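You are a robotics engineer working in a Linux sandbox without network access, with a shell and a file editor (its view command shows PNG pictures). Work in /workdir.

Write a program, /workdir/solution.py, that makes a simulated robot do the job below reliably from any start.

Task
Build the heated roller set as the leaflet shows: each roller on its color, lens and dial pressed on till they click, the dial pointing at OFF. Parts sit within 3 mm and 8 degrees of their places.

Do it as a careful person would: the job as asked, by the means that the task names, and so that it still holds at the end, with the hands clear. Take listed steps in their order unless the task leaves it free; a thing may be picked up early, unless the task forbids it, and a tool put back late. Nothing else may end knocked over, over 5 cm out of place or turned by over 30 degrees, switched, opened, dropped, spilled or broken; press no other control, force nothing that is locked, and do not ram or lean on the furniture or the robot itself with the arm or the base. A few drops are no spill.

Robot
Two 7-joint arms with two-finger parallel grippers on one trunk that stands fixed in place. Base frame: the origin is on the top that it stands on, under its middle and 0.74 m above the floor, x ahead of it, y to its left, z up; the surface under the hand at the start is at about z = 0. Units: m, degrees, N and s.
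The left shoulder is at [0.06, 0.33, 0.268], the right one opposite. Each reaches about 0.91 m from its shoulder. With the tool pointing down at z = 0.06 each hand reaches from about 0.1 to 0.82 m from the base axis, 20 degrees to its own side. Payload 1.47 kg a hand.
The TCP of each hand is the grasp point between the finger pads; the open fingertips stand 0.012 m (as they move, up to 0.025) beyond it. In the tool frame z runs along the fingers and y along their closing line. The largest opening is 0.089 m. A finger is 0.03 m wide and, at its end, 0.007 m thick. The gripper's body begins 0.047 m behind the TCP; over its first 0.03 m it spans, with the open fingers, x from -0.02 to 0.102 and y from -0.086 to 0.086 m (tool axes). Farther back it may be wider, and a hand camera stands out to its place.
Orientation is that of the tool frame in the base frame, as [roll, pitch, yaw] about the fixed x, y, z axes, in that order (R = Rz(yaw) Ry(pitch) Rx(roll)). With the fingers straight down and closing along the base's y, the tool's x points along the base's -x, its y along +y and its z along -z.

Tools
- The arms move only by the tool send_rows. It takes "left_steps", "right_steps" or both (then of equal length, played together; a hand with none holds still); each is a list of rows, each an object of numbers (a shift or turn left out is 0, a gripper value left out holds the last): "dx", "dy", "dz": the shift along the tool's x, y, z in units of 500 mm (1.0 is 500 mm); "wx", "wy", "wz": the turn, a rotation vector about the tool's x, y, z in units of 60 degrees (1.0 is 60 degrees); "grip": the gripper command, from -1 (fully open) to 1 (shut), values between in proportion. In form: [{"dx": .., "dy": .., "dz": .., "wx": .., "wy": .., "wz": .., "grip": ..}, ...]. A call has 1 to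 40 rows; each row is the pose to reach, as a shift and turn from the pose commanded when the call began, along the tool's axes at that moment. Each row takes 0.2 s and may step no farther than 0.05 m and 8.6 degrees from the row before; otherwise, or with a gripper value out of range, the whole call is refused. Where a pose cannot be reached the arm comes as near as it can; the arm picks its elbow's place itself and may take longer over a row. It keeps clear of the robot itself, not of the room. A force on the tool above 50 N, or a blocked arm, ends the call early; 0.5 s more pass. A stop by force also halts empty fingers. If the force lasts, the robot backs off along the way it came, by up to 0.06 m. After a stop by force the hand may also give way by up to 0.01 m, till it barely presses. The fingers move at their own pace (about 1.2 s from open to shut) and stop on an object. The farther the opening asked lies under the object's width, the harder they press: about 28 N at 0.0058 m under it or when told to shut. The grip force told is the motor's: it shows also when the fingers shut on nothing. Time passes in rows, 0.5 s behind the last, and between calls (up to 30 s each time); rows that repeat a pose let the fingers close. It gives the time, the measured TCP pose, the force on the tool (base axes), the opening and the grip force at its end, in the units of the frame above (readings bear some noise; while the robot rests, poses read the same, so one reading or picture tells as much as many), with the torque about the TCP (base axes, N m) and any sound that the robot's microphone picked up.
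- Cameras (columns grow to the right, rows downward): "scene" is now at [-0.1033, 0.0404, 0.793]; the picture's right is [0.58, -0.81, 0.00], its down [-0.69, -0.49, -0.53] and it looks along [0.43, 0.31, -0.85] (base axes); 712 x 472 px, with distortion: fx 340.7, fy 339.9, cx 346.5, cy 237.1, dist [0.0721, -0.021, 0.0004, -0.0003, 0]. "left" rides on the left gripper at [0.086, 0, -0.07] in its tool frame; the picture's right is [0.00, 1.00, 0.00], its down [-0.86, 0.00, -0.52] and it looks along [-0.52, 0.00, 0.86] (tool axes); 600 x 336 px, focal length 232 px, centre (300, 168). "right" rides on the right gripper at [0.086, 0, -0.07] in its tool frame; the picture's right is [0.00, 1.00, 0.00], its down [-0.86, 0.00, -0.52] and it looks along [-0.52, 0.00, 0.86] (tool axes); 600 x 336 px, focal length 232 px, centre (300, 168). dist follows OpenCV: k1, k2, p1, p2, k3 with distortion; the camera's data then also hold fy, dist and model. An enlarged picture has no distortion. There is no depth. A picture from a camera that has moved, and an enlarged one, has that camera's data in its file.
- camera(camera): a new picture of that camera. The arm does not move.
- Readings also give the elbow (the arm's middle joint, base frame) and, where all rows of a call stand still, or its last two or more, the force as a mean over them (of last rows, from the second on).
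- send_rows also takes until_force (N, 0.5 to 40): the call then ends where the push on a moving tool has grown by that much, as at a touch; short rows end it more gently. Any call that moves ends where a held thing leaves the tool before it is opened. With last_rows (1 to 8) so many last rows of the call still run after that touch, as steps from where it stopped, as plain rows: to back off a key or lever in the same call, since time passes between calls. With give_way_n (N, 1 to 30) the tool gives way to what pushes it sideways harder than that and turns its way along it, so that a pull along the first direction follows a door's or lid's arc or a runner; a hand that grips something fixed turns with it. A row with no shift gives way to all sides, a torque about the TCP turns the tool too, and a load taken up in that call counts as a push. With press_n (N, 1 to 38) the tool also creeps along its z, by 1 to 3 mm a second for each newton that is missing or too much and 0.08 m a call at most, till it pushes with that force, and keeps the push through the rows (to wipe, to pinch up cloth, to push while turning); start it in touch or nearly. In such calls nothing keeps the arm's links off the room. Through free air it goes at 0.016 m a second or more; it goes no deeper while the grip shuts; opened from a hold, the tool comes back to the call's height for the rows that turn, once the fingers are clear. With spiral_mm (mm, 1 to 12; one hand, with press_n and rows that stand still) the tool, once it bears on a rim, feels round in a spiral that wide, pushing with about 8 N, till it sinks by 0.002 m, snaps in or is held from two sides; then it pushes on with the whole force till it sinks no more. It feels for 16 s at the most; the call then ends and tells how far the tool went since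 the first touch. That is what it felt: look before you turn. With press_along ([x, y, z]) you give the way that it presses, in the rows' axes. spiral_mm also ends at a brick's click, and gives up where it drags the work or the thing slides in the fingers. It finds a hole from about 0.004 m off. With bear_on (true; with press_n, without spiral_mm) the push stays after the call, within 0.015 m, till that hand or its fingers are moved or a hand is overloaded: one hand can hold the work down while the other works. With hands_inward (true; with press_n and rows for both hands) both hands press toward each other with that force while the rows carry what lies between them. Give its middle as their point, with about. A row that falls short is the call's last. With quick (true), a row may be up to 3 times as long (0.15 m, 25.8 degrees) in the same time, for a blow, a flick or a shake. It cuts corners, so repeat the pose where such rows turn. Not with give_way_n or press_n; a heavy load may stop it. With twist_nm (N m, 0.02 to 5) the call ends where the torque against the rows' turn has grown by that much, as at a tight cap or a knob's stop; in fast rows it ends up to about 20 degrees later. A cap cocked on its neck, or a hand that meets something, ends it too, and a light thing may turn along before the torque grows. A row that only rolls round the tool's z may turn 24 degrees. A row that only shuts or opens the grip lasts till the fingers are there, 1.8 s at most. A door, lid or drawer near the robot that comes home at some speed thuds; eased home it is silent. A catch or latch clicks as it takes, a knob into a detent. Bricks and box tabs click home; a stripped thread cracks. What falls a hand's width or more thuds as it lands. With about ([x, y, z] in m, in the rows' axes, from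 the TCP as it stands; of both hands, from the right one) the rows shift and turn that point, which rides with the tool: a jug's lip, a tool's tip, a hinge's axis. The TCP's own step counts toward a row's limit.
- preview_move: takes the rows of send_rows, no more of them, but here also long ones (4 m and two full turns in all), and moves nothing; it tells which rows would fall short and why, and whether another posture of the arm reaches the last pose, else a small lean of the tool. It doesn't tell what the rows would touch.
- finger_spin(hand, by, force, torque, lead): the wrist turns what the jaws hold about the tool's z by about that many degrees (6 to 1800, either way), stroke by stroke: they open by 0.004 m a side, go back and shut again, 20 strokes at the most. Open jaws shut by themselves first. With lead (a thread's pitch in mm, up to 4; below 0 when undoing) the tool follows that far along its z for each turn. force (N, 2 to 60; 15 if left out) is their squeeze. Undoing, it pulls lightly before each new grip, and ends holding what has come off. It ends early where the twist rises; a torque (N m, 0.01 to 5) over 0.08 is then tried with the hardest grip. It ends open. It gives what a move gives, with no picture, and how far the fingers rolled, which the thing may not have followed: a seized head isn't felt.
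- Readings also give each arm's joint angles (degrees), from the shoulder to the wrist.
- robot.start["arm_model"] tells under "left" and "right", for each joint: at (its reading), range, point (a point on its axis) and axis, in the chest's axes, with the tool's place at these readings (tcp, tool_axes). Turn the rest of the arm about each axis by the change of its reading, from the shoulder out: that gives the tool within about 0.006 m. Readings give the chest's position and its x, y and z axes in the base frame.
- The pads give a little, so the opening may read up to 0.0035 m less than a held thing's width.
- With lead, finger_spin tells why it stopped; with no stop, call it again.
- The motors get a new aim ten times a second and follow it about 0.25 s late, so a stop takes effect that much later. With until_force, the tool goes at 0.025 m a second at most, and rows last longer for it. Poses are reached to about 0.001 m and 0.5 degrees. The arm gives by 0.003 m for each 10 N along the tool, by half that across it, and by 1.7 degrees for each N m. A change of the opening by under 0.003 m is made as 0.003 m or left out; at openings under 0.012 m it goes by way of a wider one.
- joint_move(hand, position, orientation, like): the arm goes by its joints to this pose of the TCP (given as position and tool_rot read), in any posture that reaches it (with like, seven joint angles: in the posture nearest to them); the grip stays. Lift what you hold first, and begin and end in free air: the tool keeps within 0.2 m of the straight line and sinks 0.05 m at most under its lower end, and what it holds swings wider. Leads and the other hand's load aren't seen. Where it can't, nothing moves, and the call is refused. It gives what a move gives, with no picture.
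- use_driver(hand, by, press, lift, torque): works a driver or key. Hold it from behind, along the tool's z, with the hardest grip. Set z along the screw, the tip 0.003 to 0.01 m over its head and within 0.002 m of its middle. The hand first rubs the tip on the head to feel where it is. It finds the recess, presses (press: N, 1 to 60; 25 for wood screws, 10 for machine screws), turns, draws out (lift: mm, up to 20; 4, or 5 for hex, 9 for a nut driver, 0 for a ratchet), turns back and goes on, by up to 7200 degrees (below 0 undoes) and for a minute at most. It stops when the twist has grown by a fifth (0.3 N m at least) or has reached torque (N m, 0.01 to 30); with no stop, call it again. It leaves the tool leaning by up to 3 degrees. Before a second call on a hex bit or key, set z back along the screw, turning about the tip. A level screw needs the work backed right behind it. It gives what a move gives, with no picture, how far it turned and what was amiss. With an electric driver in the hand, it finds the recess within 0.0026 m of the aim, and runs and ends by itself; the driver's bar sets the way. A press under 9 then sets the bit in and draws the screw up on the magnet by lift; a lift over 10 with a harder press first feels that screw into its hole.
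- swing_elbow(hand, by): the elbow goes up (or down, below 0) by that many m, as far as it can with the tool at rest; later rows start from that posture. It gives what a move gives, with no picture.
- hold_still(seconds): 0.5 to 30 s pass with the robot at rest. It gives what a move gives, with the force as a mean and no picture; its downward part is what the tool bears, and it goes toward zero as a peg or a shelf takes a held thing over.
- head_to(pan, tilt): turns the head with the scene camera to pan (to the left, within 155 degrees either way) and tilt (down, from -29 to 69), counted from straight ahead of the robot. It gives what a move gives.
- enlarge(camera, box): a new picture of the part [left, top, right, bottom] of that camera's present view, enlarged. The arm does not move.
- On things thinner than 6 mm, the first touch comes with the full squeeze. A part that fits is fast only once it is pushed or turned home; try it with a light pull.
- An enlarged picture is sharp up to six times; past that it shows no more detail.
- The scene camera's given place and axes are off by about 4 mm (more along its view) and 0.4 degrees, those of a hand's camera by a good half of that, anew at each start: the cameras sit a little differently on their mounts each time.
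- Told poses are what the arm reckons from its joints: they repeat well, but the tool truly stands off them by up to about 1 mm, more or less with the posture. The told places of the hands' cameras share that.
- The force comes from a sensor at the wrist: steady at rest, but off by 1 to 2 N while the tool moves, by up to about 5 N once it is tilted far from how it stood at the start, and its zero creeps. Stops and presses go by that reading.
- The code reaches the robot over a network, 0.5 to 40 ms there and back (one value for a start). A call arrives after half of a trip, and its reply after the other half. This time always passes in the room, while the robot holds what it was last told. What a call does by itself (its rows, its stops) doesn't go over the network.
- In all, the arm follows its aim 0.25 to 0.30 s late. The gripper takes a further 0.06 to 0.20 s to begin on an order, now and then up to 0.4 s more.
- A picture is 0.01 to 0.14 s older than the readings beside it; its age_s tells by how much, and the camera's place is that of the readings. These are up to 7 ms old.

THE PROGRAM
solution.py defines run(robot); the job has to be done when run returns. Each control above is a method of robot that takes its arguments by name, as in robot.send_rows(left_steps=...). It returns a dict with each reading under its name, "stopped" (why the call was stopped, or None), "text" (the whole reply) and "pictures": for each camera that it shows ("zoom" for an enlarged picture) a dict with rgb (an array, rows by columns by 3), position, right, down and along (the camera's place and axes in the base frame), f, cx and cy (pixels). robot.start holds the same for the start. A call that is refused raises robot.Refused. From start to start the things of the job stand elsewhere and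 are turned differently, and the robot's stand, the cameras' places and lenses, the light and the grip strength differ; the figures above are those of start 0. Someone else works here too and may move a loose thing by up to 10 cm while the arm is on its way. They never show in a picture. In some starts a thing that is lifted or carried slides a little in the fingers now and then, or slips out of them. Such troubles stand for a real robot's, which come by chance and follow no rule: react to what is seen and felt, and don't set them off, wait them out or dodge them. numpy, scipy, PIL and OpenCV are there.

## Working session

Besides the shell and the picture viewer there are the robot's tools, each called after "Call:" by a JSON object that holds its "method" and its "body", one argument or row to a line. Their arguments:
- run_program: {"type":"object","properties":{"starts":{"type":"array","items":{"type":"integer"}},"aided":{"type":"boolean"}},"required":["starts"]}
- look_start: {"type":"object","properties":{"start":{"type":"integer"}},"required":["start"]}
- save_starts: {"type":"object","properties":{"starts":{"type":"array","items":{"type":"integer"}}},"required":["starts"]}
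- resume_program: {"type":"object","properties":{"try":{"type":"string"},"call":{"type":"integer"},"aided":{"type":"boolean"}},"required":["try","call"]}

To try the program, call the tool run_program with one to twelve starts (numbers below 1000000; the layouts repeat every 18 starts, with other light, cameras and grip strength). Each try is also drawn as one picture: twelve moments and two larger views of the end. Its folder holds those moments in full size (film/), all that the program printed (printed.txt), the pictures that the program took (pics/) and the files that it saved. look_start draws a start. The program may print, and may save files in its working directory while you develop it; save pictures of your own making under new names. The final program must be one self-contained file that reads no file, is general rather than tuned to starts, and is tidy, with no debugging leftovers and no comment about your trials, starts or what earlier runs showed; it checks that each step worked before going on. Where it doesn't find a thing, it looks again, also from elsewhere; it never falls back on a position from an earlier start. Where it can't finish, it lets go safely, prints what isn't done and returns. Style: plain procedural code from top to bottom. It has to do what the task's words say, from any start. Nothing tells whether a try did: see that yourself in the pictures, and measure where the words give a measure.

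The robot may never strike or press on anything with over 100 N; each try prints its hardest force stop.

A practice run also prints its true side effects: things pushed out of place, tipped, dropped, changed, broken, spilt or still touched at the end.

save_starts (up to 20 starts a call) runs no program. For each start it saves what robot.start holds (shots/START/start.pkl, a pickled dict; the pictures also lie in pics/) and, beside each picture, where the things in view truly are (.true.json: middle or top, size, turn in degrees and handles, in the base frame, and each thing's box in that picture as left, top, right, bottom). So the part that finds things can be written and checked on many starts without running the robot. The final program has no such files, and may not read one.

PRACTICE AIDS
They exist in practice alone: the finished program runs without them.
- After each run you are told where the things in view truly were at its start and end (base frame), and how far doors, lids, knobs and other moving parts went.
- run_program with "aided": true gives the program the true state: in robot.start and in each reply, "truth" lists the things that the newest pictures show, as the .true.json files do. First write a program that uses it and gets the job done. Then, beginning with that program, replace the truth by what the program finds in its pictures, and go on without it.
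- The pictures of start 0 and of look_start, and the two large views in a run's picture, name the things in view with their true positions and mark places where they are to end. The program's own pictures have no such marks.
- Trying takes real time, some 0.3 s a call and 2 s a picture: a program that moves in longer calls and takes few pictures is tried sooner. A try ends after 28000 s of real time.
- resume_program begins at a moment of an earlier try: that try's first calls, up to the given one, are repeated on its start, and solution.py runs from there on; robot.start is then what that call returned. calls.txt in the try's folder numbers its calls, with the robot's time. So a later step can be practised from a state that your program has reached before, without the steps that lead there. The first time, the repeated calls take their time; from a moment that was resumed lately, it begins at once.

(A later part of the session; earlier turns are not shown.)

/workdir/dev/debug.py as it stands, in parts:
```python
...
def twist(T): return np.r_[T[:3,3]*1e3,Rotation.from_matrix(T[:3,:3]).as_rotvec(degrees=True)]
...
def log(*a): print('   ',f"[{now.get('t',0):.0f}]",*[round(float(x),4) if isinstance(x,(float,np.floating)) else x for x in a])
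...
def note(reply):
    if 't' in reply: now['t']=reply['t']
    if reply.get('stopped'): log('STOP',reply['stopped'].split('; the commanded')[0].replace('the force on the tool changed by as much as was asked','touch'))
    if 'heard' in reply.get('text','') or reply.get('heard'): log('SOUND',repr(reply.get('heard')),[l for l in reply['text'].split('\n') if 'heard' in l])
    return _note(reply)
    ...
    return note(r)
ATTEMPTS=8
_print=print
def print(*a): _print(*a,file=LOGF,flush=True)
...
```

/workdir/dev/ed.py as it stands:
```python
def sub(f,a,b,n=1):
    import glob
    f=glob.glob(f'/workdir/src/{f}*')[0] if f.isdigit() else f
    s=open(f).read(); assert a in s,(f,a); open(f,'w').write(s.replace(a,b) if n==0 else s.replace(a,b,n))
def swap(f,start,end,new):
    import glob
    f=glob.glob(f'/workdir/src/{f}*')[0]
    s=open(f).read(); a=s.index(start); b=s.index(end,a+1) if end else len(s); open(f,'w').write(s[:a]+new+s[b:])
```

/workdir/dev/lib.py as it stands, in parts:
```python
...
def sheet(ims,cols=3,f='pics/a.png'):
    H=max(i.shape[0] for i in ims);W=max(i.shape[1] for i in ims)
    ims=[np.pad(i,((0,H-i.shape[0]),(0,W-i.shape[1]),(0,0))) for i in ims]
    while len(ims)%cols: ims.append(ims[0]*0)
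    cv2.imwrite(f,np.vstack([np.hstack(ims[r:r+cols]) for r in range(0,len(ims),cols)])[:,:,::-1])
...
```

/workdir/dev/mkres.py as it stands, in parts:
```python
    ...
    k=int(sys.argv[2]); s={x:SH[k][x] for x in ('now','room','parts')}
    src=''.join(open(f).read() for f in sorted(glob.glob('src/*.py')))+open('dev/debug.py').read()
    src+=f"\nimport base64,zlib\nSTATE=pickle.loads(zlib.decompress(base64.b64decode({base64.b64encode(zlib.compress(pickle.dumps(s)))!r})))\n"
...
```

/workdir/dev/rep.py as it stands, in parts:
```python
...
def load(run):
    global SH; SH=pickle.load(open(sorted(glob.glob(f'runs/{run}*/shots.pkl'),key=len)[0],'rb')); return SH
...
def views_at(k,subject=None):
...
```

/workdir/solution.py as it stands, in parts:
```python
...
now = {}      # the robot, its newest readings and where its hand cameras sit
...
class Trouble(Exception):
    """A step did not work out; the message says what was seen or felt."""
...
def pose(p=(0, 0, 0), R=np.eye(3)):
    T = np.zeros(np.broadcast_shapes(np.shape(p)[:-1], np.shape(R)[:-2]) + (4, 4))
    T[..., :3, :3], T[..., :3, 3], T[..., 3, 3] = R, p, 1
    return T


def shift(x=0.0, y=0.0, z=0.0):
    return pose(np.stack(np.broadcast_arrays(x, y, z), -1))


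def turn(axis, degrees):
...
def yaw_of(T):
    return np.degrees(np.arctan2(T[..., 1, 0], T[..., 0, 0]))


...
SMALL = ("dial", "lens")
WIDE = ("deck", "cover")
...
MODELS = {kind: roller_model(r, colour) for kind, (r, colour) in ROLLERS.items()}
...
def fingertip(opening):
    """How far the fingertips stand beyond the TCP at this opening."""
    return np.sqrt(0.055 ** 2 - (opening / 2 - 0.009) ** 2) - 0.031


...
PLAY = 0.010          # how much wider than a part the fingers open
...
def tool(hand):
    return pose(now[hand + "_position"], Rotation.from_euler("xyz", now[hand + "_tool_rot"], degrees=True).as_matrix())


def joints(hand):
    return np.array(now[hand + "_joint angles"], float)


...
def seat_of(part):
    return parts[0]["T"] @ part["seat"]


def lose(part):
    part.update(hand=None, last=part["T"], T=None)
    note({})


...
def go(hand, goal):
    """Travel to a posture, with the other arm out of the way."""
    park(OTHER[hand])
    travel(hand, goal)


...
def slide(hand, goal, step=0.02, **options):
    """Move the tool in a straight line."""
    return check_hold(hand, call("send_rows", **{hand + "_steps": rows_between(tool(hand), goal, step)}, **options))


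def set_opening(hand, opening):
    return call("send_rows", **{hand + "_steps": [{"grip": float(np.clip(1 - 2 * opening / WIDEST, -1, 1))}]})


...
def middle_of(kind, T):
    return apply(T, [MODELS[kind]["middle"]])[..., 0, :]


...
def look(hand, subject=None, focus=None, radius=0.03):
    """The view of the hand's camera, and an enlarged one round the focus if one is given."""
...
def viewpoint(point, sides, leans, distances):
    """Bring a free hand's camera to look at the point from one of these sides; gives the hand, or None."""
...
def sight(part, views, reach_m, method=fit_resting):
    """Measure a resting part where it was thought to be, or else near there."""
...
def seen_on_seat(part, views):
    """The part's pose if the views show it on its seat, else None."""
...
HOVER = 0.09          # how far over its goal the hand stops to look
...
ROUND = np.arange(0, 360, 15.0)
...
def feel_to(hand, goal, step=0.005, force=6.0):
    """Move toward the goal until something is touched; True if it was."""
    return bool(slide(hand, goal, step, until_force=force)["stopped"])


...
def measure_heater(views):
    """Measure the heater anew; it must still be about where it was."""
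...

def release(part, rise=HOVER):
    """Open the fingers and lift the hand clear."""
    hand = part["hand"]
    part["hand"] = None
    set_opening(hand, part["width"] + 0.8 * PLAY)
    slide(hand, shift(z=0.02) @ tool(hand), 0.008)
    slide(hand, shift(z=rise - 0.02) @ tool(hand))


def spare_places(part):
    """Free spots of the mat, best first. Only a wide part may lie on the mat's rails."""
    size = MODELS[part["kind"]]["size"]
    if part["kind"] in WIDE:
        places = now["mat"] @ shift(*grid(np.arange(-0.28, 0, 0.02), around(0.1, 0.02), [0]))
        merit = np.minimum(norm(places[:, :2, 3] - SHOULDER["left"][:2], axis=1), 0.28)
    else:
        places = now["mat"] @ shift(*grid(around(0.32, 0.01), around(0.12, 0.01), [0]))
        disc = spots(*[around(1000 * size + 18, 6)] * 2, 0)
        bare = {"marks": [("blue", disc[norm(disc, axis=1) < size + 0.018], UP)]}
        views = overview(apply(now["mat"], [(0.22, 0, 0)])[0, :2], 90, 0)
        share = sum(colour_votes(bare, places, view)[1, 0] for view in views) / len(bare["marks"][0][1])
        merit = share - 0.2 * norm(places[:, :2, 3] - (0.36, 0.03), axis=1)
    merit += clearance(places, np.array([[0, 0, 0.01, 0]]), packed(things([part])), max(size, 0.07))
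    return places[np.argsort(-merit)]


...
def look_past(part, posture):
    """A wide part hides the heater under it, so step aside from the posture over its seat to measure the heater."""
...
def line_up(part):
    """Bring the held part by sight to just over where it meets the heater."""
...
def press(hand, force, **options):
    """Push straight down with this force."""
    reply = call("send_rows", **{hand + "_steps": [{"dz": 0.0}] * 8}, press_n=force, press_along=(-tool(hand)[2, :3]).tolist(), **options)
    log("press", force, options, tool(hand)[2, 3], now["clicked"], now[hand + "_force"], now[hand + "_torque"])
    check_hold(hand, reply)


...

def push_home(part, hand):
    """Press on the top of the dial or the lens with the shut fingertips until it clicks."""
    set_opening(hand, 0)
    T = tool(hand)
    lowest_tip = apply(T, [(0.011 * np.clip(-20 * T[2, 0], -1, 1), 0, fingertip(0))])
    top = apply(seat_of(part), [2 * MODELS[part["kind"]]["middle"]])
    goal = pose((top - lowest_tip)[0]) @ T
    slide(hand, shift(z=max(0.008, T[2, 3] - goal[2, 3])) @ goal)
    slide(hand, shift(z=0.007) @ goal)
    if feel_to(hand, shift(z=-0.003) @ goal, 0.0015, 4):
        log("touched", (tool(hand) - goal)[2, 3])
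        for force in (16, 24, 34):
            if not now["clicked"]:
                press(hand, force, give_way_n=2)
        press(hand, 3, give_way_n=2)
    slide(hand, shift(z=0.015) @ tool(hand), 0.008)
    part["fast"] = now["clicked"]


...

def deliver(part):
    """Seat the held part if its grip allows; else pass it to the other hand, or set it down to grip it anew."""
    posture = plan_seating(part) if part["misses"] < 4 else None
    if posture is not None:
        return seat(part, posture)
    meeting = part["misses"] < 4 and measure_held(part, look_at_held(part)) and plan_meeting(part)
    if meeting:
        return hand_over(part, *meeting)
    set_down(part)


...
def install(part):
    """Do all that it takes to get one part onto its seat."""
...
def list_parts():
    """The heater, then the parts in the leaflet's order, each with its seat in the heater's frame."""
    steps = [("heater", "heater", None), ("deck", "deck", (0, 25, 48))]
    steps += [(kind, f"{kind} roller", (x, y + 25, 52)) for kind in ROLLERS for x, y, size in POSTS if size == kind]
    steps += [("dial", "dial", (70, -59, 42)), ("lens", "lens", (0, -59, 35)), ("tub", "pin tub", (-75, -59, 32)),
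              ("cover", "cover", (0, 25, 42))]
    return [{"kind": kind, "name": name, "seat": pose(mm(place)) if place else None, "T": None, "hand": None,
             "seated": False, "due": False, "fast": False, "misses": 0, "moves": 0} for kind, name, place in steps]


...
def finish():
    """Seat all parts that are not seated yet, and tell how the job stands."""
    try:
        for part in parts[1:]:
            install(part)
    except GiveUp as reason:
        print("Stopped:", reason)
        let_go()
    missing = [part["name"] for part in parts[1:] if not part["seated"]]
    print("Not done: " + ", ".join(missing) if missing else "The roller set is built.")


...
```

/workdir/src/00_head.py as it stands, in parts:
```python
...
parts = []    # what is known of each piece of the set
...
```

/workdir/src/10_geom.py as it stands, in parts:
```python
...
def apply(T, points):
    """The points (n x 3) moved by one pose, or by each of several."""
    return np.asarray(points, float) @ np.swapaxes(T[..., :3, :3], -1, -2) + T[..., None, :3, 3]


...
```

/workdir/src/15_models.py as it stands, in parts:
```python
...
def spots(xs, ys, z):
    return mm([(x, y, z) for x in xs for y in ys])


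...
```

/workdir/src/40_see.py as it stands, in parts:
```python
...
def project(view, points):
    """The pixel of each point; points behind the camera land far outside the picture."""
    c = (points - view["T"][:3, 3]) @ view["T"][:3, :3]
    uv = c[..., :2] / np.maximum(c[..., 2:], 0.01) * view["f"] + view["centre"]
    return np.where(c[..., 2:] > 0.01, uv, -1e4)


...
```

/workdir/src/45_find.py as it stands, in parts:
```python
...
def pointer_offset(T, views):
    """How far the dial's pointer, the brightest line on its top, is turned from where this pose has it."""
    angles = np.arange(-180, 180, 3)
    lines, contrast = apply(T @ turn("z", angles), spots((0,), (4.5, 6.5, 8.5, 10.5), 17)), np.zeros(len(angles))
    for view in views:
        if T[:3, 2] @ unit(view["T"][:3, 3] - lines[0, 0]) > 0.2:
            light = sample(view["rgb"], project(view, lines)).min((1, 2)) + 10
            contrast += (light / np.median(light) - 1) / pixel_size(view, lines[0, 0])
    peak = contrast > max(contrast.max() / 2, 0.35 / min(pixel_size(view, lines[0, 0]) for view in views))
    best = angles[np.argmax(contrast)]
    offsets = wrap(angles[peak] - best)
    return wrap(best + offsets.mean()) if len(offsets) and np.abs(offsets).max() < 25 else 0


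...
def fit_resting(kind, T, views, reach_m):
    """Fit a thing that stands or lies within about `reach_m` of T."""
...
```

```bash
cd /workdir && cat src/60_plan.py; cat dev/rep.py; cat dev/ed.py
```

```text
# ---------------------------------------------------------------------------
# Choosing grips
# ---------------------------------------------------------------------------
# A grip is the tool's pose in the part's frame. Grips come in families of one width, best family first.

HOVER = 0.09          # how far over its goal the hand stops to look
NEAR = 0.028          # and where it looks for the second time
FAIR = 330            # a plan at this price is good enough to stop looking for a better one
ROUND = np.arange(0, 360, 15.0)
SLANTS = ((0,), (-20, 20), (-40, 40))
BODIES = {"dial": (14, 17), "lens": (7, 19.4), "tub": (15.9, 35), **{kind: (r - 0.9, 62) for kind, (r, _) in ROLLERS.items()}}


def grips(contact, floor, width, spins, pitches, offsets=(0,), base=np.eye(4), price=0):
    """Grips from above with the pads at the contact point and the fingers no lower than `floor` (millimetres)."""
    spin, pitch, offset = grid(spins, pitches, offsets)
    sine, room_below = np.abs(np.sin(np.radians(pitch))), contact[2] - floor
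    inset = np.minimum(16, 0.55 * room_below / np.maximum(sine, 1e-6))
    depth = (room_below - inset * sine) / np.cos(np.radians(pitch))
    G = pose(mm(contact)) @ turn("z", spin) @ shift(x=offset / 1000) @ turn("x", 180) @ turn("y", pitch)
    G = G @ shift((16 - inset) * np.sign(pitch) / 1000, 0, depth / 1000 - fingertip(width / 1000))
    return {"G": inv(base) @ G, "width": width / 1000, "price": price + 3 * np.abs(pitch)}


def seating_grips(kind):
    """The grips with which a part can be put on its seat."""
    pitches = ((0,), (-15, 15), (-30, 30), (-45, 45))
    if kind == "deck":
        along = [grips((0, 0, 18), 9, 6, (0, 180), (-pitch, pitch), around(20, 5)) for pitch in (0, 8, 15, 25)]
        return along + [grips((0, 0, 18), 9, 60, (90, 270), pitch, price=120) for pitch in pitches[:2]]
    if kind == "cover":
        return [grips((0, 0, 93), 84, width, spins, pitch, price=price) for pitch in pitches[:3]
                for width, spins, price in ((13.6, (0, 180), 0), (70, (90, 270), 120))]
    if kind in ROLLERS:
        return [grips((0, 0, 60), 38, 2 * ROLLERS[kind][0], (0,), pitch) for pitch in pitches + ((-60, 60),)]
    contact, floor, width, spins = {"dial": (11, 2.5, 28, ROUND), "lens": (13.5, 8.8, 14, (0,)), "tub": (31.5, 19, 33, (0,))}[kind]
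    families = [grips((0, 0, contact), floor, width, spins, pitch) for pitch in pitches[:2 if kind == "lens" else 4]]
    return families + [grips((0, 0, 14), 9, width, spins, (0,), price=100)] * (kind == "dial")


def passing_grips(kind):
    """The grips at a round part's foot, which leave its top to the other hand."""
    if kind in WIDE:
        return []
    if kind == "lens":
        return [grips((-19.4, 0, 7), 1.2, 8, (0, 180), (0,), base=MODELS[kind]["rests"][0])]
    (radius, height), (_, side, foot) = BODIES[kind], MODELS[kind]["rests"]
    covered = min(0.45 * height, height - 10)
    across = [grips((covered - height / 2 - 16, 0, radius), max(2, radius - 10), 2 * radius, (0, 180), pitch, base=side)
              for pitch in SLANTS]
    return across + [grips((0, 0, height - 3), height - covered, 2 * radius, (0,), pitch, base=foot) for pitch in SLANTS]


def lifting_grips(kind):
    """Further grips, across a round part or on its ends, that serve to move it to a better place."""
    if kind in WIDE:
        return []
    (radius, height), side = BODIES[kind], MODELS[kind]["rests"][kind != "lens"]
    floor, middle = (1.2, 2.5) if kind == "lens" else (max(2, radius - 10), 0)
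    return [family for pitch in SLANTS for family in (
        grips((middle, 0, radius), floor, 2 * radius, (0, 180), pitch, (-12, 0, 12) if pitch == (0,) else (0,), side),
        grips((0, 0, radius), floor, height, (90, 270), pitch, (-11, 0, 11) if pitch == (0,) else (0,), side, 60))]


def period_of(kind, T):
    """The turn that leaves a part looking the same; a dial that is not upright may hide its pointer."""
    return 0 if kind == "dial" and T[2, 2] < 0.7 else MODELS[kind]["period"]


def twins(kind, T):
    """The poses in which the part looks the same as in T."""
    level = np.degrees(np.arctan2(-T[2, 1], -T[2, 0])) * (abs(T[2, 2]) < 0.98)
    return T @ turn("z", np.arange(0, 360, period_of(kind, T)) if period_of(kind, T) else level + ROUND)


def nearest_twin(kind, T, like):
    """The pose that looks the same as T and is turned most nearly as `like` is."""
    period, spin = period_of(kind, T), yaw_of(inv(T) @ like)
    return T @ turn("z", np.round(spin / period) * period if period else spin)


def way_back(tools, slanted):
    """The shift from each tool pose to its hover pose: straight up, or back along the fingers."""
    return HOVER * (-tools[..., :3, 2] if slanted else UP + 0 * tools[..., :3, 2])


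def best_way(hand, part, poses, family, slanted=False, **options):
    """For each grip of the family: the lowest price over these poses of the part, the pose, and the hover posture."""
    solids = MODELS[part["kind"]]["solids"]
    shape = len(poses), len(family["G"])
    tools = (poses[:, None] @ family["G"]).reshape(-1, 4, 4)
    back = way_back(tools, slanted)
    cargo = moved(poses[0], solids) + moved(pose(back.mean(0)) @ poses[0], solids)
    price, q = reach(hand, tools, back, open_hand(family["width"]), part, cargo, **options)
    for share in (0.2, 0.4, 0.7, 1) * slanted:
        carried = pose(share * back) @ np.repeat(poses, shape[1], 0)
        price[clearance(carried, probes(solids), packed(things([part]))) < 0.003] = np.inf
    for failed in now["failed grips"]:
        distance, angle = gap(tools, failed)
        price += 400 * ((distance < 0.004) & (angle < 20))
    price = price.reshape(shape) + np.where(clearance(family["G"], PALM_BALLS, packed(solids)) > 0.004, 0, np.inf)
    k, each = price.argmin(0), np.arange(shape[1])
    return price[k, each], poses[k], q.reshape(shape + (7,))[k, each]


def cheapest(part, poses, families, further=lambda hand, family: 0, hands=HANDS, slanted=False, **options):
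    """The cheapest way to take the part with a grip of these families, or None. `further(hand, family)` prices
    what each grip is to do afterwards."""
    best = {"price": np.inf}
    for family in families:
        for hand in hands:
            base = family["price"] + 40 * (hand != now["busy hand"])
            if best["price"] > FAIR + base.min() / 2:
                price, T, q = best_way(hand, part, poses, family, slanted, **options)
                if price.min() + base.min() < best["price"]:
                    price = price + base + further(hand, family)
                    k = np.argmin(price)
                    if price[k] < best["price"]:
                        best = {"price": price[k], "hand": hand, "T": T[k], "G": family["G"][k], "width": family["width"],
                                "q": q[k], "back": way_back(T[k] @ family["G"][k], slanted)}
    return best if best["price"] < np.inf else None


def seating_price(part, owner):
    """Prices the grips for putting the part on the owner's seat."""
    return lambda hand, family: best_way(hand, part, twins(part["kind"], seat_of(owner)), family)[0]


def receiving_grips(part, hand, G, width):
    """The seating grips that this hand can use while the other one holds the part with the grip G."""
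    kind, found = part["kind"], []
    holder = packed(moved(G, PALM + finger_solids(width + PLAY)))
    for family in seating_grips(kind)[:2] + seating_grips(kind)[4:] * (kind == "dial"):
        usable = seating_price(part, part)(hand, family) < np.inf
        balls = open_hand(family["width"])
        for spin in turn("z", ROUND[::2] if kind != "dial" else np.zeros(1)):
            free = usable & (clearance(spin @ family["G"], balls, holder) > 0.002)
            crosswise = 60 * np.abs((spin @ family["G"])[:, :3, 1] @ G[:3, 1])
            found += zip((family["price"] + crosswise)[free], spin @ family["G"][free])
    return found and {"price": np.array([f[0] for f in found]), "G": np.array([f[1] for f in found]), "width": family["width"]}


def receiving_price(part):
    return lambda hand, family: np.array([0 if receiving_grips(part, OTHER[hand], G, family["width"]) else np.inf
                                          for G in family["G"]])


def plan_pick(candidates, owner):
    """Which of these like parts to take for the owner's seat, and how: best with a grip that seats it, else with one
    from which it can be handed over, else with any that lifts it."""
    kind, plans = owner["kind"], []
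    ways = ((0, seating_grips(kind), seating_price(owner, owner)), (100, passing_grips(kind), receiving_price(owner)),
            (400 * (1 + owner["moves"]), seating_grips(kind) + lifting_grips(kind), lambda hand, family: 0))
    for toll, families, further in ways:
        for part in candidates:
            if all(plan["price"] > toll + FAIR for plan in plans):
                way = part, twins(kind, part["T"]), families, further
                plan = cheapest(*way) or cheapest(*way, slanted=True)
                plans += [dict(plan, part=part, toll=toll, price=plan["price"] + toll)] if plan else []
    return min(plans, key=lambda plan: plan["price"], default=None)


# replay helper: restore(k) gives the view k of a run with the state at that moment
exec(open('dev/lib.py').read().replace('def things(s)','def truth(s)')); exec(open('src/90_run.py').read())
def log(*a): print('   ',*a)
def load(run):
    global SH; SH=pickle.load(open(sorted(glob.glob(f'runs/{run}*/shots.pkl'),key=len)[0],'rb')); return SH
def restore(k):
    [SH[k]['now'].setdefault(a,b) for a,b in (('clicked',False),('failed grips',[]),('left dead ends',[]),('right dead ends',[]))]; [p.setdefault('moves',0) for p in SH[k]['parts']]
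    s=SH[k]; now.clear(); now.update(s['now']); room.clear(); room.update(s['room']); parts[:]=[dict(p) for p in s['parts']]
def hand_of(k):
    s=SH[k]; return min(HANDS,key=lambda h:norm(np.array(s['now'][h+'_position'])-s['T'][:3,3]))
def views_at(k,subject=None):
    restore(k); hand=hand_of(k); out=[]
    class R:
        def camera(self,camera): return {'pictures':{hand:SH[k]['shot']}}
        def enlarge(self,camera,box): return {'pictures':{'zoom':SH[k+1]['shot']}}
    now['robot']=R()
    z=k+1<len(SH) and SH[k+1]['shot']['f']>240 and np.allclose(SH[k+1]['T'],SH[k]['T'])
    v=look(hand,None)
    if z:
        w=make_view(SH[k+1]['shot'],v[0]['T']); s=w['f']/v[0]['f']; lt=(v[0]['centre']+0.5-(w['centre']+0.5)/s).round().astype(int); h,wd=(np.array(w['rgb'].shape[:2])/s).round().astype(int)
        rgb=v[0]['rgb']; white=now[hand+' tint']*np.percentile((rgb/now[hand+' tint']).min(2),90)
        w['robot']=v[0]['robot']; paint(w,white*w['rgb'].mean()/rgb[lt[1]:lt[1]+h,lt[0]:lt[0]+wd].mean()); v.append(w)
    return about(v,parts[subject] if subject is not None else None)
def listing():
    for k,s in enumerate(SH): print(k,round(s['now'].get('t',0)),hand_of(k),round(s['shot']['f']),s['T'][:3,3].round(3),[p['name'] for p in s['parts'] if p['hand']])
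def overlay(v,idx,T=None):
    im=None
    for i in idx:
        p=parts[i]; about([v],p); im=draw(v,MODELS[p['kind']],p['T'] if T is None else T,im)
    return im if im is not None else v['rgb'].clip(0,255).astype(np.uint8)
def sub(f,a,b,n=1):
    import glob
    f=glob.glob(f'/workdir/src/{f}*')[0] if f.isdigit() else f
    s=open(f).read(); assert a in s,(f,a); open(f,'w').write(s.replace(a,b) if n==0 else s.replace(a,b,n))
def swap(f,start,end,new):
    import glob
    f=glob.glob(f'/workdir/src/{f}*')[0]
    s=open(f).read(); a=s.index(start); b=s.index(end,a+1) if end else len(s); open(f,'w').write(s[:a]+new+s[b:])
```

```bash
cd /workdir && ls runs | tail -30 && ls runs/034_start14* && ls dev && du -sh runs && df -h . | tail -1 && grep -n "dial" runs/030_start*/log.txt runs/029_start*/log.txt | grep -E "held|check" | cut -c1-200 | head -50
```

```text
018_start2
019_start2
020_start2
021_start2
022_start2
023_start2
024_start2
025_start2
025_start3
026_start2
027_start3
028_start3
029_start0
029_start1
029_start12
029_start2
030_start0
030_start10
030_start4
030_start5
030_start6
030_start7
030_start8
030_start9
031_start4
032_start4
033_start11
033_start13
034_start14
034_start16
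calls.txt
film
film.png
log.txt
pics
printed.txt
shots.pkl
solution.py
base0.py
caps.py
debug.py
drops.py
e_common.py
e_geo.py
e_jl.py
e_jm.py
e_prev.py
e_survey.py
ed.py
fc.py
k0.py
lib.py
mkres.py
mont.py
pfit.py
rep.py
show.py
t1.py
t10.py
t11.py
t12.py
t13.py
t14.py
t15.py
t16.py
t17.py
t18.py
t19.py
t2.py
t20.py
t21.py
t22.py
t23.py
t24.py
t25.py
t26.py
t27.py
t28.py
t29.py
t3.py
t30.py
t31.py
t32.py
t33.py
t34.py
t35.py
t36.py
t37.py
t38.py
t39.py
t4.py
t40.py
t41.py
t42.py
t43.py
t44.py
t45.py
t46.py
t5.py
t6.py
t7.py
u.py
x_dial.py
3.0G	runs
/dev/vda        252G  4.6G   77G   6% /
runs/030_start0/log.txt:145:    [458] held dial [-0.05 -0.05 -0.52  0.68 -0.67  2.58] 0.7553
runs/030_start0/log.txt:147:    [460] held dial [ 0.15 -0.11  0.02 -0.25 -0.33  0.72] 0.7097
runs/030_start0/log.txt:158:    [490] held dial [-0.17 -0.07  2.1  -4.01  3.07 -0.03] 0.2045
runs/030_start0/log.txt:159:    [490] held dial [ 2.58  3.97  7.34 13.04 -9.27  3.16] 0.6154
runs/030_start0/log.txt:162:    [490] held dial [ 0.03 -0.01  0.01  0.12 -0.    0.89] 0.6193
runs/030_start0/log.txt:164:    [503] held dial [ 0.11 -0.08  0.   -0.14 -0.37  0.05] 0.6047
runs/030_start0/log.txt:170:    [539] held dial [-0.03  0.07 -0.07 -0.02  0.04 -0.23] 0.8263
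runs/030_start0/log.txt:172:    [542] held dial [-0.   -0.11 -0.02 -0.78 -0.16  0.09] 0.7711
runs/030_start0/log.txt:179:    [556] check dial [-0.21 -0.27 -0.05  0.06 -0.05  0.01] 0.8326 0.9466
runs/030_start10/log.txt:140:    [438] held dial [-0.1  -0.19  0.19  0.11  0.32 -0.15] 0.8316
runs/030_start10/log.txt:142:    [440] held dial [-0.02  0.02  0.02  0.22  0.02  0.17] 0.7196
runs/030_start10/log.txt:149:    [454] check dial [-0.1  -0.31 -0.21  0.08 -0.04 -0.62] 0.8255 0.9478
runs/030_start4/log.txt:139:    [455] held dial [-0.04  0.08  0.13 -0.18  0.03  0.01] 0.802
runs/030_start4/log.txt:141:    [459] held dial [-0.01  0.03  0.01  0.14  0.01 -0.08] 0.7626
runs/030_start4/log.txt:149:    [480] held dial [ 0.    0.68  0.7   0.08 -0.13  0.24] 0.7839
runs/030_start4/log.txt:151:    [483] held dial [ 0.01  0.03  0.03  0.1  -0.07 -0.08] 0.736
runs/030_start4/log.txt:160:    [504] held dial [ 0.01  0.01  0.    0.13 -0.06  0.16] 0.7761
runs/030_start4/log.txt:162:    [507] held dial [-0.01  0.08  0.05  0.22  0.01 -0.09] 0.7172
runs/030_start4/log.txt:171:    [529] held dial [-0.   -0.09 -0.04 -0.2   0.01  0.09] 0.7861
runs/030_start4/log.txt:173:    [532] held dial [ 0.01  0.05  0.04  0.17 -0.05 -0.05] 0.72
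runs/030_start4/log.txt:183:    [564] held dial [ 0.02  0.04 -0.    0.39  0.05  0.14] 0.6933
runs/030_start4/log.txt:189:    [601] held dial [ 0.06 -0.13  0.21  0.38  0.24  0.9 ] 0.8316
runs/030_start4/log.txt:191:    [604] held dial [ 0.04  0.01  0.02  0.11 -0.08 -0.06] 0.8712
runs/030_start4/log.txt:198:    [618] check dial [ 0.28 -0.33 -0.32  0.07  0.04 -0.39] 0.8477 0.9478
runs/030_start5/log.txt:139:    [445] held dial [ 0.09  0.14  0.04  0.67 -0.4  -0.33] 0.8128
runs/030_start5/log.txt:141:    [447] held dial [-0.09 -0.24 -0.13 -0.76  0.3   0.06] 0.7766
runs/030_start5/log.txt:149:    [462] check dial [-0.36  0.24 -0.07  0.02 -0.02 -2.78] 0.7597 0.7795
runs/030_start6/log.txt:139:    [468] held dial [-0.03  0.17  0.24 -0.38  0.03 -0.74] 0.8
runs/030_start6/log.txt:141:    [471] held dial [-0.02  0.03  0.03  0.04  0.12  0.02] 0.75
runs/030_start6/log.txt:148:    [484] check dial [ 0.18  0.19 -0.09 -0.03  0.03  0.59] 0.746 0.9527
runs/030_start7/log.txt:138:    [434] held dial [ 0.01 -0.02  0.05 -0.38  0.05 -0.03] 0.803
runs/030_start7/log.txt:140:    [437] held dial [-0.02  0.03  0.01  0.11  0.1  -0.08] 0.8131
runs/030_start7/log.txt:149:    [453] check dial [ 0.46  0.69  0.28 -0.05  0.01 -0.5 ] 0.7441 0.9487
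runs/030_start8/log.txt:144:    [479] held dial [-0.04 -0.13  0.16  0.01 -0.06 -0.23] 0.8144
runs/030_start8/log.txt:146:    [481] held dial [-0.02 -0.04 -0.01 -0.26  0.13  0.46] 0.764
runs/030_start8/log.txt:154:    [495] check dial [-0.07 -0.25 -0.23  0.07 -0.05 -0.29] 0.8128 0.9478
runs/029_start1/log.txt:137:    [433] held dial [-0.01  0.05  0.01  0.03  0.1   0.35] 0.7784
runs/029_start1/log.txt:139:    [436] held dial [-0.02  0.01  0.02  0.01  0.04  0.01] 0.7622
runs/029_start1/log.txt:147:    [450] check dial [-0.35  0.23 -0.26 -0.   -0.02 -1.27] 0.7597 0.9551
runs/029_start2/log.txt:141:    [426] held dial [ 0.06 -0.09 -0.11 -0.06 -0.29  0.03] 0.8056
runs/029_start2/log.txt:143:    [429] held dial [-0.11 -0.07 -0.01 -0.17  0.28 -0.06] 0.7222
runs/029_start2/log.txt:153:    [448] check dial [-0.05  0.67  0.45 -0.02 -0.01 -1.24] 0.739 0.9527
```

```bash
cd /workdir && cat dev/t46.py; cat dev/lib.py
```

```text
exec(open('dev/rep.py').read())
ims=[]
for run,t in (('030_start8',406),('030_start9',289)):
    load(run); k=min(range(len(SH)),key=lambda k:abs(SH[k]['now']['t']-t)); v=views_at(k,0)
    print(sum(colour_votes(MODELS['heater'], parts[0]["T"][None], w, w["solids"]) for w in v[:1])[...,0], fit_resting('heater',parts[0]['T'],v[:1],0.004)[1])
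    ims.append(overlay(v[0],[0]))
for t in (302,309,319):
    k=min(range(len(SH)),key=lambda k:abs(SH[k]['now']['t']-t)); v=views_at(k,0); ims.append(v[-1]['rgb'].clip(0,255).astype(np.uint8))
k=min(range(len(SH)),key=lambda k:abs(SH[k]['now']['t']-251)); v=views_at(k,0); ims.append(v[-1]['rgb'].clip(0,255).astype(np.uint8))
sheet(ims,2)
import time,glob,pickle,re,sys,json
for _f in sorted(glob.glob('src/[0-8]*.py')): exec(compile(open(_f).read(),_f,'exec'))
np.set_printoptions(precision=3,suppress=True,linewidth=170)
def twist(T): return np.r_[T[:3,3]*1e3,Rotation.from_matrix(T[:3,:3]).as_rotvec(degrees=True)]
def draw(view,model,T,im=None,col=None):
    im=view['rgb'].clip(0,255).astype(np.uint8).copy() if im is None else im
    P,D=outline(model,T,view)
    if len(P):
        uv,n=edge_normals(view,T,P,D); off,tr=nearest_edges(view,uv,n,np.full(len(P),2.5))
        for p,o,t in zip(uv,off,tr): cv2.circle(im,tuple(np.round(p*16).astype(int)),16,col or ((0,255,0) if t>0 and abs(o)<1 else (255,0,0)),-1,cv2.LINE_AA,4)
    return im
def sheet(ims,cols=3,f='pics/a.png'):
    H=max(i.shape[0] for i in ims);W=max(i.shape[1] for i in ims)
    ims=[np.pad(i,((0,H-i.shape[0]),(0,W-i.shape[1]),(0,0))) for i in ims]
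    while len(ims)%cols: ims.append(ims[0]*0)
    cv2.imwrite(f,np.vstack([np.hstack(ims[r:r+cols]) for r in range(0,len(ims),cols)])[:,:,::-1])
def old_mount(L,hand):
    F=[(S[h+'_opening'],c) for t,h,S,c in L if t=='finger' and h==hand]; shots=[]
    for k,(o,c) in enumerate(F):
        c=dict(c); r=c['rgb']
        if k==0: c['rgb']=r[:,:420]
        elif k==1: c['rgb']=r[:,180:]; c['cx']-=180
        else: c['rgb']=r[:,60:540]; c['cx']-=60
        shots.append(c)
    return mount_from_fingers(shots,(F[0][0],F[2][0]))
def load_views(d,tags):
    L=pickle.load(open(d+'/log.pkl','rb')); M={h:old_mount(L,h)[0] for h in HANDS}; out=[]
    for t,h,S,c in L:
        if t in tags:
            now.update(S); v=make_view(c,tool(h)@M[h]); v['solids']=arm_solids(h); v['tool']=tool(h); v['tag']=t
            v['told']=pose(c['position'],np.array([c['right'],c['down'],c['along']]).T)@inv(NOMINAL_MOUNT)@M[h]; out.append(v)
    return out
def ortho(views,T,hx,hy,res):
    X,Y=np.meshgrid(np.arange(-hx,hx,res),np.arange(hy,-hy,-res)); P=apply(T,np.stack([X,Y,0*X],-1).reshape(-1,3)).reshape(X.shape+(3,))
    im=np.zeros(X.shape+(3,),np.float32)
    for v in views:
        uv=project(v,P); m=in_picture(v,uv,0); im[m]=sample(v['rgb'],uv)[m]
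    return im.clip(0,255).astype(np.uint8)
NAMES={'roller deck':'deck','small roller':'small','heat dial':'dial','lamp lens':'lens','pin tub':'tub','medium roller':'medium','roller heater':'heater','large roller':'large','roller cover':'cover','roller set leaflet':'leaflet'}
def things(s):
    T={}
    for k in (s%18,s%18+18):
      for c in ['scene','left','right']:
        for t in json.load(open(f'shots/{k}/pics/000_{c}.true.json'))['things']:
            if t['name'] in NAMES and not any(n==t['name'] and norm(np.subtract(p,t['centre']))<0.008 for n,p in T): T[(t['name'],tuple(t['centre']))]=dict(t,kind=NAMES[t['name']])
    return [T[k] for k in sorted(T)]
```

```bash
cd /workdir && export OMP_NUM_THREADS=1 OPENBLAS_NUM_THREADS=1 && cat > dev/t47.py <<'E'
exec(open('dev/rep.py').read())
ims=[]
for run,ks in (('030_start5',(80,82,84)),('029_start1',(80,82,84)),('030_start0',(85,89,104))):
    load(run)
    for k in ks:
        v=views_at(k,12); p=parts[12]
        T=p['T']
        T2,s=fit_resting('dial',T,v,0.002) if not p['hand'] else (T,0)
        print(run,k,p['hand'],pointer_offset(T,v),pointer_offset(T2,v),twist(inv(T)@T2))
        im=v[-1]['rgb'].clip(0,255).astype(np.uint8).copy()
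        for q in project(v[-1],apply(T2,spots((0,),(4.5,10.5),17))): cv2.circle(im,tuple(np.round(q*16).astype(int)),32,(255,0,0),-1,cv2.LINE_AA,4)
        ims.append(im)
sheet(ims,3)
E
python dev/t47.py
```

```text
030_start5 80 None 0 0 [ 0.343 -0.492 -0.253  0.086  0.014  0.904]
030_start5 82 left 0 0 [-0. -0.  0. -0.  0. -0.]
030_start5 84 left 0 0 [ 0.  0.  0. -0.  0.  0.]
029_start1 80 None 6.0 3.0 [ 0.034 -0.089  0.249  0.035 -0.015  0.493]
029_start1 82 left 7.5 7.5 [-0. -0.  0.  0. -0. -0.]
029_start1 84 left 6.0 6.0 [ 0.  0.  0.  0.  0. -0.]
030_start0 85 right 4.5 4.5 [ 0.  0.  0. -0.  0.  0.]
030_start0 89 right 0 0 [0. 0. 0. 0. 0. 0.]
030_start0 104 left 0 0 [-0.  0.  0.  0.  0. -0.]
```

View /workdir/pics/a.png

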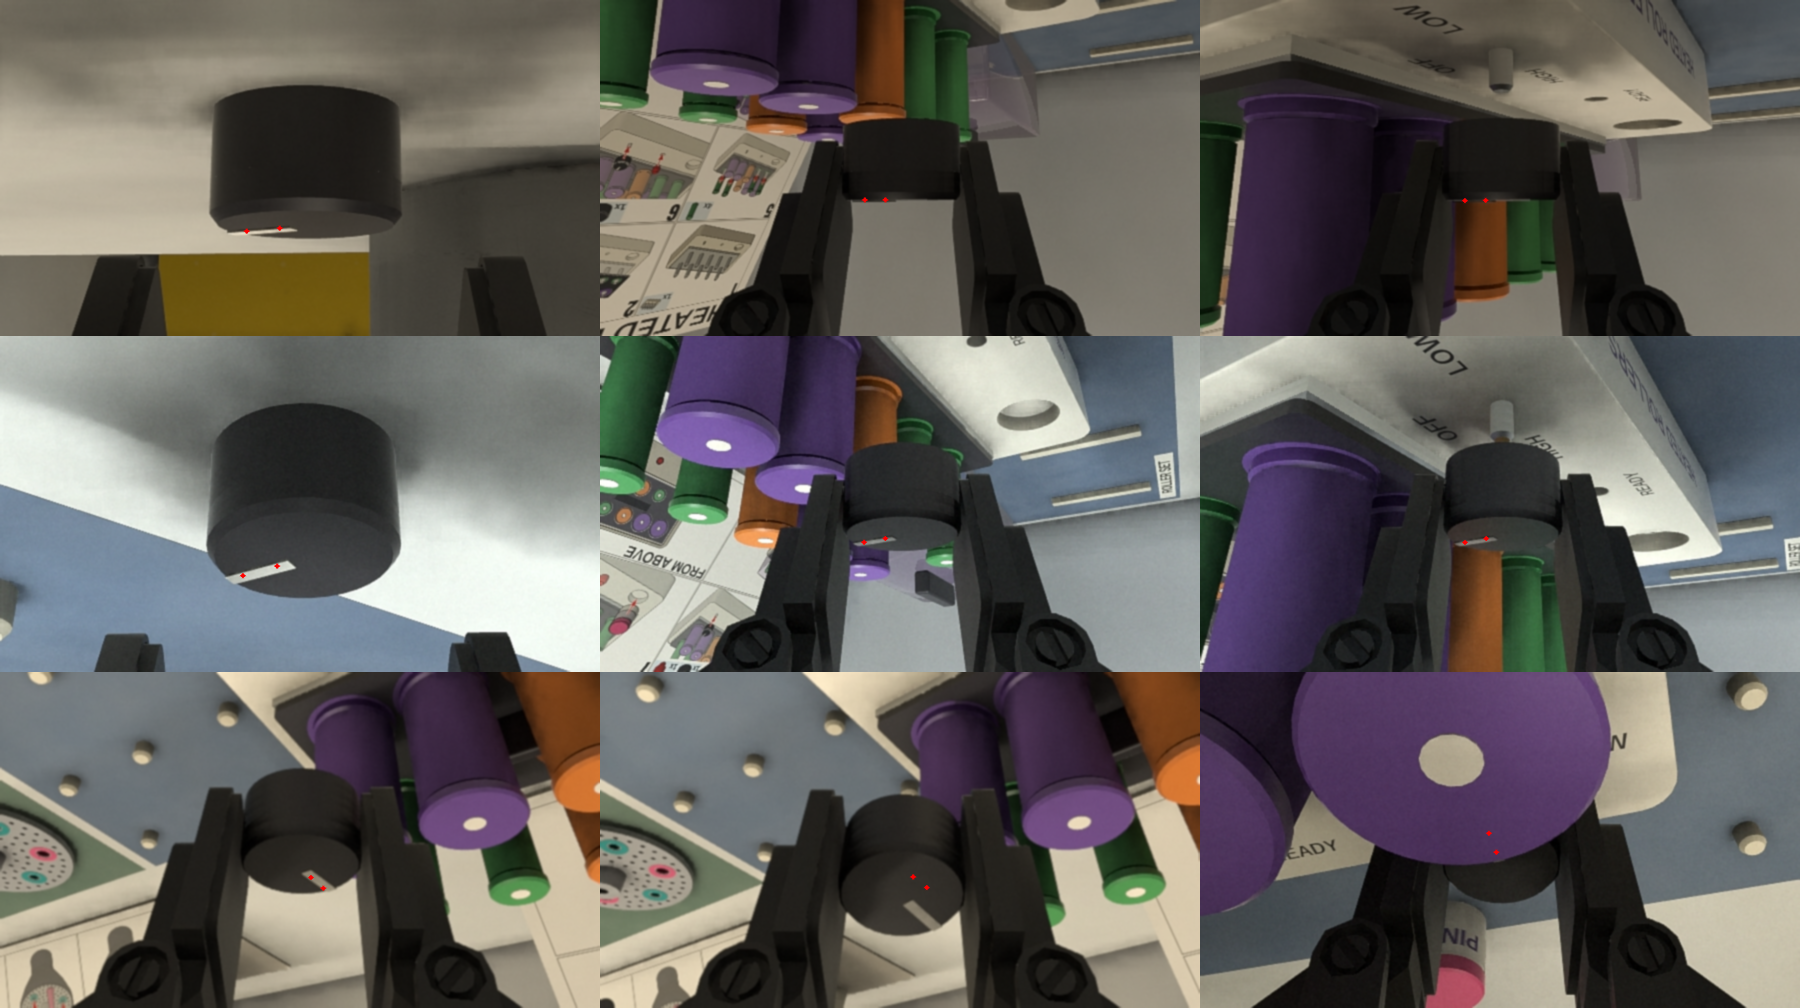

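```bash
cd /workdir && cat > /tmp/e.py <<'E'
exec(open('dev/ed.py').read())
sub('45','spots((0,), (4.5, 6.5, 8.5, 10.5), 17))','spots((0,), (4.5, 6.5, 8.5, 10.5), 17.3))')
sub('45','lines[0, 0]) > 0.2:','lines[0, 0]) > 0.4:')
swap('70','def push_home','def deliver','''def look_from_above(part):
    """Close views of the seat of the dial or the lens, with nothing in the way."""
    point = middle_of(part["kind"], seat_of(part))
    hand = viewpoint(point, ROUND[::2], (5, 15), (0.24, 0.3))
    if not hand:
        raise Trouble(f"no camera gets over the {part['name']}")
    views = look(hand, part, point, 0.025)
    measure_heater(views)
    return views


def check_pointer(part, hand):
    """See that the dial, while it is still loose on its shaft, points at OFF, and bring the hand back over it."""
    posture = joints(hand)
    sight(part, look_from_above(part), 0.003)
    if part["T"] is None or abs(yaw_of(inv(seat_of(part)) @ part["T"])) > 4.5:
        raise Trouble("the dial is not seen to point at OFF")
    go(hand, posture)


def push_home(part, hand):
    """Press on the top of the dial or the lens with the shut fingertips until it clicks."""
    set_opening(hand, 0)
    T = tool(hand)
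    lowest_tip = apply(T, [(0.011 * np.clip(-20 * T[2, 0], -1, 1), 0, fingertip(0))])
    top = apply(seat_of(part), [2 * MODELS[part["kind"]]["middle"]])
    goal = pose((top - lowest_tip)[0]) @ T
    slide(hand, shift(z=T[2, 3] - goal[2, 3]) @ goal)
    slide(hand, shift(z=0.008) @ goal, 0.015)
    if feel_to(hand, shift(z=-0.003) @ goal, 0.0015, 4):
        log("touched", (tool(hand) - goal)[2, 3])
        for force in (16, 24, 34):
            if not now["clicked"]:
                press(hand, force, give_way_n=2)
        press(hand, 3, give_way_n=2)
    slide(hand, shift(z=0.015) @ tool(hand), 0.008)
    part["fast"] = now["clicked"]
    slide(hand, T)
    set_opening(hand, part["width"] + PLAY)


def check_seat(part, hand):
    """See that the part sits on its seat. One that has clicked home stays there, however it looks."""
    small = part["kind"] in SMALL
    views = look(hand, part, middle_of(part["kind"], seat_of(part)) if small else None)
    part["seated"] = part["fast"] or not small
    note({})
    measure_heater(views)
    if part["fast"]:
        part["askew"] = seen_on_seat(part, views) is None and seen_on_seat(part, look_from_above(part)) is None
    elif small or seen_on_seat(part, views) is None:
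        part["seated"] = False
        lose(part)
        raise Trouble(f"the {part['name']} " + ("did not click" if small else "is not seen on its seat"))


def seat(part, posture):
    """Put the held part on its seat and let go; press the dial and the lens home."""
    hand, kind = part["hand"], part["kind"]
    part["due"], now["clicked"] = True, False
    go(hand, posture)
    if kind in WIDE:
        look_past(part, posture)
    line_up(part)
    lower(part)
    release(part)
    part["fast"] = kind in SMALL and now["clicked"]
    if kind == "dial" and not part["fast"]:
        check_pointer(part, hand)
    if kind in SMALL:
        push_home(part, hand)
    check_seat(part, hand)


''')
swap('70','def release','def spare_places','''def release(part):
    """Open the fingers and lift the hand clear."""
    hand = part["hand"]
    part["hand"] = None
    set_opening(hand, part["width"] + 0.8 * PLAY)
    slide(hand, shift(z=0.02) @ tool(hand), 0.008)
    slide(hand, shift(z=HOVER - 0.02) @ tool(hand))


''')
sub('90','"seated": False, "due": False, "fast": False, "misses": 0, "moves": 0} for kind, name, place in steps]','"seated": False, "due": False, "fast": False, "askew": False, "misses": 0, "moves": 0}\n            for kind, name, place in steps]')
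sub('90','if not part["seated"]]','if part["askew"] or not part["seated"]]')
sub('dev/debug.py','ATTEMPTS=8','ATTEMPTS=11')
E
python /tmp/e.py && cat > dev/x_dial2.py <<'E'

_lower=lower; ERR=[14]
def lower(part):
    _lower(part)
    if ERR:
        ax=pose(part['T'][:3,3]); T=part['T']; slide(part['hand'],ax@turn('z',ERR.pop())@inv(ax)@tool(part['hand']))
        part['in_hand']=inv(tool(part['hand']))@T; note({})
    now['grip pose']=(part['hand'],tool(part['hand']),joints(part['hand']))
def finish():
    d=parts[12]; install(d); print('installed',d['seated'],d['fast'],d['askew'])
    hand,G,q=now['grip pose']
    print('before',twist(inv(seat_of(d))@fit_resting('dial',d['T'],look(hand,d,middle_of('dial',d['T']),0.025),0.003)[0]))
    slide(hand,shift(z=0.02)@G); feel_to(hand,shift(z=-0.002)@G); set_opening(hand,0)
    ax=pose(d['T'][:3,3]); H=parts[0]['T']
    for a in (2,2,2,3,3):
        r=slide(hand,ax@turn('z',a)@inv(ax)@tool(hand),twist_nm=0.25); print('turn',a,now[hand+'_torque'],now[hand+'_force'],r['stopped'],r.get('heard'))
    set_opening(hand,0.038); slide(hand,shift(z=0.09)@tool(hand))
    v=look_from_above(d)
    print('heater',twist(inv(H)@parts[0]['T']))
    print('after',twist(inv(seat_of(d))@fit_resting('dial',d['T'],v,0.003)[0]))
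E
cat src/*.py dev/debug.py dev/x_dial2.py > solution.py && python -c "exec(open('solution.py').read())"
```

```text
(no output)
```

Call:
{"method": "run_program", "body": {
  "starts": [5,1]
}}

```text
start 5: the program ran to its end; ended at 277 s after 204 calls; force stops 0; side effects: none; picture: runs/035_start5/film.png
truly, at the start (base frame, m): roller heater middle [0.366, 0.27, 0.05], turned -89.0 degrees; large roller middle [0.367, -0.034, 0.031], turned -99.0 degrees; large roller middle [0.548, -0.009, 0.031], turned -94.0 degrees; medium roller middle [0.309, -0.015, 0.031], turned -90.0 degrees; small roller middle [0.453, 0.109, 0.031], turned -90.0 degrees; small roller middle [0.248, 0.092, 0.031], turned 123.0 degrees; small roller middle [0.381, 0.109, 0.031], turned -90.0 degrees; small roller middle [0.066, 0.116, 0.031], turned -86.0 degrees; medium roller middle [0.206, 0.163, 0.031], turned -110.0 degrees; large roller middle [0.45, 0.008, 0.031], turned -96.0 degrees; large roller middle [0.33, 0.035, 0.031], turned -88.0 degrees; pin tub middle [0.176, 0.271, 0.018], turned 55.0 degrees; roller cover middle [0.426, 0.52, 0.05], turned -95.0 degrees; heat dial middle [0.084, 0.056, 0.009], turned 21.0 degrees; lamp lens middle [0.121, 0.005, 0.007], turned 10.0 degrees; roller set leaflet middle [0.624, 0.262, 0.133], turned -87.0 degrees
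truly, at the end (base frame, m): roller heater middle [0.367, 0.27, 0.05], turned -89.0 degrees; roller deck middle [0.17, 0.511, 0.017], turned -113.0 degrees; large roller middle [0.367, -0.034, 0.031], turned -99.0 degrees; large roller middle [0.548, -0.009, 0.031], turned -94.0 degrees; medium roller middle [0.309, -0.015, 0.031], turned -90.0 degrees; small roller middle [0.453, 0.109, 0.031], turned -90.0 degrees; small roller middle [0.248, 0.092, 0.031], turned 123.0 degrees; small roller middle [0.381, 0.109, 0.031], turned -90.0 degrees; small roller middle [0.066, 0.116, 0.031], turned -86.0 degrees; medium roller middle [0.206, 0.163, 0.031], turned -110.0 degrees; large roller middle [0.45, 0.008, 0.031], turned -96.0 degrees; large roller middle [0.33, 0.035, 0.031], turned -88.0 degrees; pin tub middle [0.176, 0.271, 0.018], turned 55.0 degrees; roller cover middle [0.426, 0.52, 0.05], turned -95.0 degrees; heat dial middle [0.309, 0.199, 0.051], turned -79.0 degrees; lamp lens middle [0.121, 0.005, 0.007], turned 10.0 degrees
things round the dial are not as they were
things round the dial are not as they were
things round the dial are not as they were
the dial is not seen to point at OFF
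installed True True False
before [ 0.04 -0.59 -0.51  0.13 -0.04 -0.06]
turn 2 [0.03, -0.01, -0.02] [0.0, -0.1, 0.2] stopped in row 1 (left hand): the torque grew by the amount asked; the commanded pose is now the measured one pop
turn 2 [0.0, -0.02, -0.01] [-0.1, 0.0, -0.1] None None
turn 2 [0.0, -0.03, 0.0] [-0.2, 0.0, -0.1] None None
turn 3 [0.02, 0.0, -0.01] [0.0, 0.0, -0.1] None None
turn 3 [-0.01, -0.02, -0.01] [-0.2, 0.1, -0.2] None None
heater [-0.14 -0.02  0.22 -0.04  0.   -0.  ]
after [-0.06 -0.22 -0.56  0.01 -0.06  9.49]
    [277] cpu 59.0718 pictures 67
real 366

start 1: the program ran to its end; ended at 185 s after 144 calls; force stops 0; side effects: none; picture: runs/035_start1/film.png
truly, at the start (base frame, m): roller heater middle [0.294, 0.325, 0.05], turned -87.0 degrees; roller deck middle [0.055, 0.512, 0.013], turned -164.0 degrees; large roller middle [0.307, 0.017, 0.031], turned -91.0 degrees; large roller middle [0.528, 0.119, 0.031], turned -71.0 degrees; medium roller middle [0.259, 0.035, 0.031], turned -90.0 degrees; small roller middle [0.518, 0.192, 0.031], turned -163.0 degrees; small roller middle [0.378, 0.163, 0.031], turned 77.0 degrees; small roller middle [0.331, 0.159, 0.031], turned -90.0 degrees; small roller middle [0.161, 0.269, 0.031], turned -168.0 degrees; medium roller middle [0.259, 0.159, 0.031], turned -90.0 degrees; large roller middle [0.472, 0.117, 0.031], turned -88.0 degrees; large roller middle [0.354, 0.099, 0.031], turned -57.0 degrees; pin tub middle [0.039, 0.183, 0.018], turned 51.0 degrees; roller cover middle [0.369, 0.581, 0.05], turned -92.0 degrees; heat dial middle [0.117, 0.183, 0.009], turned -115.0 degrees; lamp lens middle [0.149, 0.003, 0.007], turned 96.0 degrees
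truly, at the end (base frame, m): roller heater middle [0.294, 0.325, 0.05], turned -87.0 degrees; roller deck middle [0.055, 0.512, 0.013], turned -164.0 degrees; large roller middle [0.307, 0.017, 0.031], turned -91.0 degrees; large roller middle [0.528, 0.119, 0.031], turned -71.0 degrees; medium roller middle [0.259, 0.035, 0.031], turned -90.0 degrees; small roller middle [0.518, 0.192, 0.031], turned -163.0 degrees; small roller middle [0.378, 0.163, 0.031], turned 77.0 degrees; small roller middle [0.331, 0.159, 0.031], turned -90.0 degrees; small roller middle [0.161, 0.269, 0.031], turned -168.0 degrees; medium roller middle [0.259, 0.159, 0.031], turned -90.0 degrees; large roller middle [0.472, 0.117, 0.031], turned -88.0 degrees; large roller middle [0.354, 0.099, 0.031], turned -57.0 degrees; pin tub middle [0.039, 0.183, 0.018], turned 51.0 degrees; roller cover middle [0.369, 0.581, 0.05], turned -92.0 degrees; heat dial middle [0.239, 0.252, 0.051], turned -78.0 degrees; lamp lens middle [0.149, 0.003, 0.007], turned 96.0 degrees
the dial is not seen to point at OFF
installed True True False
before [ 0.47 -0.84 -0.44  0.1   0.02 -0.46]
turn 2 [0.05, 0.0, 0.01] [0.2, -0.5, 0.7] stopped in row 1 (right hand): the torque grew by the amount asked; the commanded pose is now the measured one pop
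turn 2 [0.09, -0.03, 0.01] [0.0, -0.4, 0.6] None None
turn 2 [0.05, 0.02, 0.0] [0.2, -0.2, 0.7] None None
turn 3 [0.02, 0.02, 0.0] [0.4, -0.2, 0.6] None None
turn 3 [0.04, -0.06, 0.01] [-0.4, -0.2, 0.3] None None
heater [-0.1  -0.48  0.57 -0.23 -0.11  0.16]
after [ 0.71 -1.18 -0.34  0.04 -0.08  8.74]
    [185] cpu 47.9799 pictures 46
real 261
```

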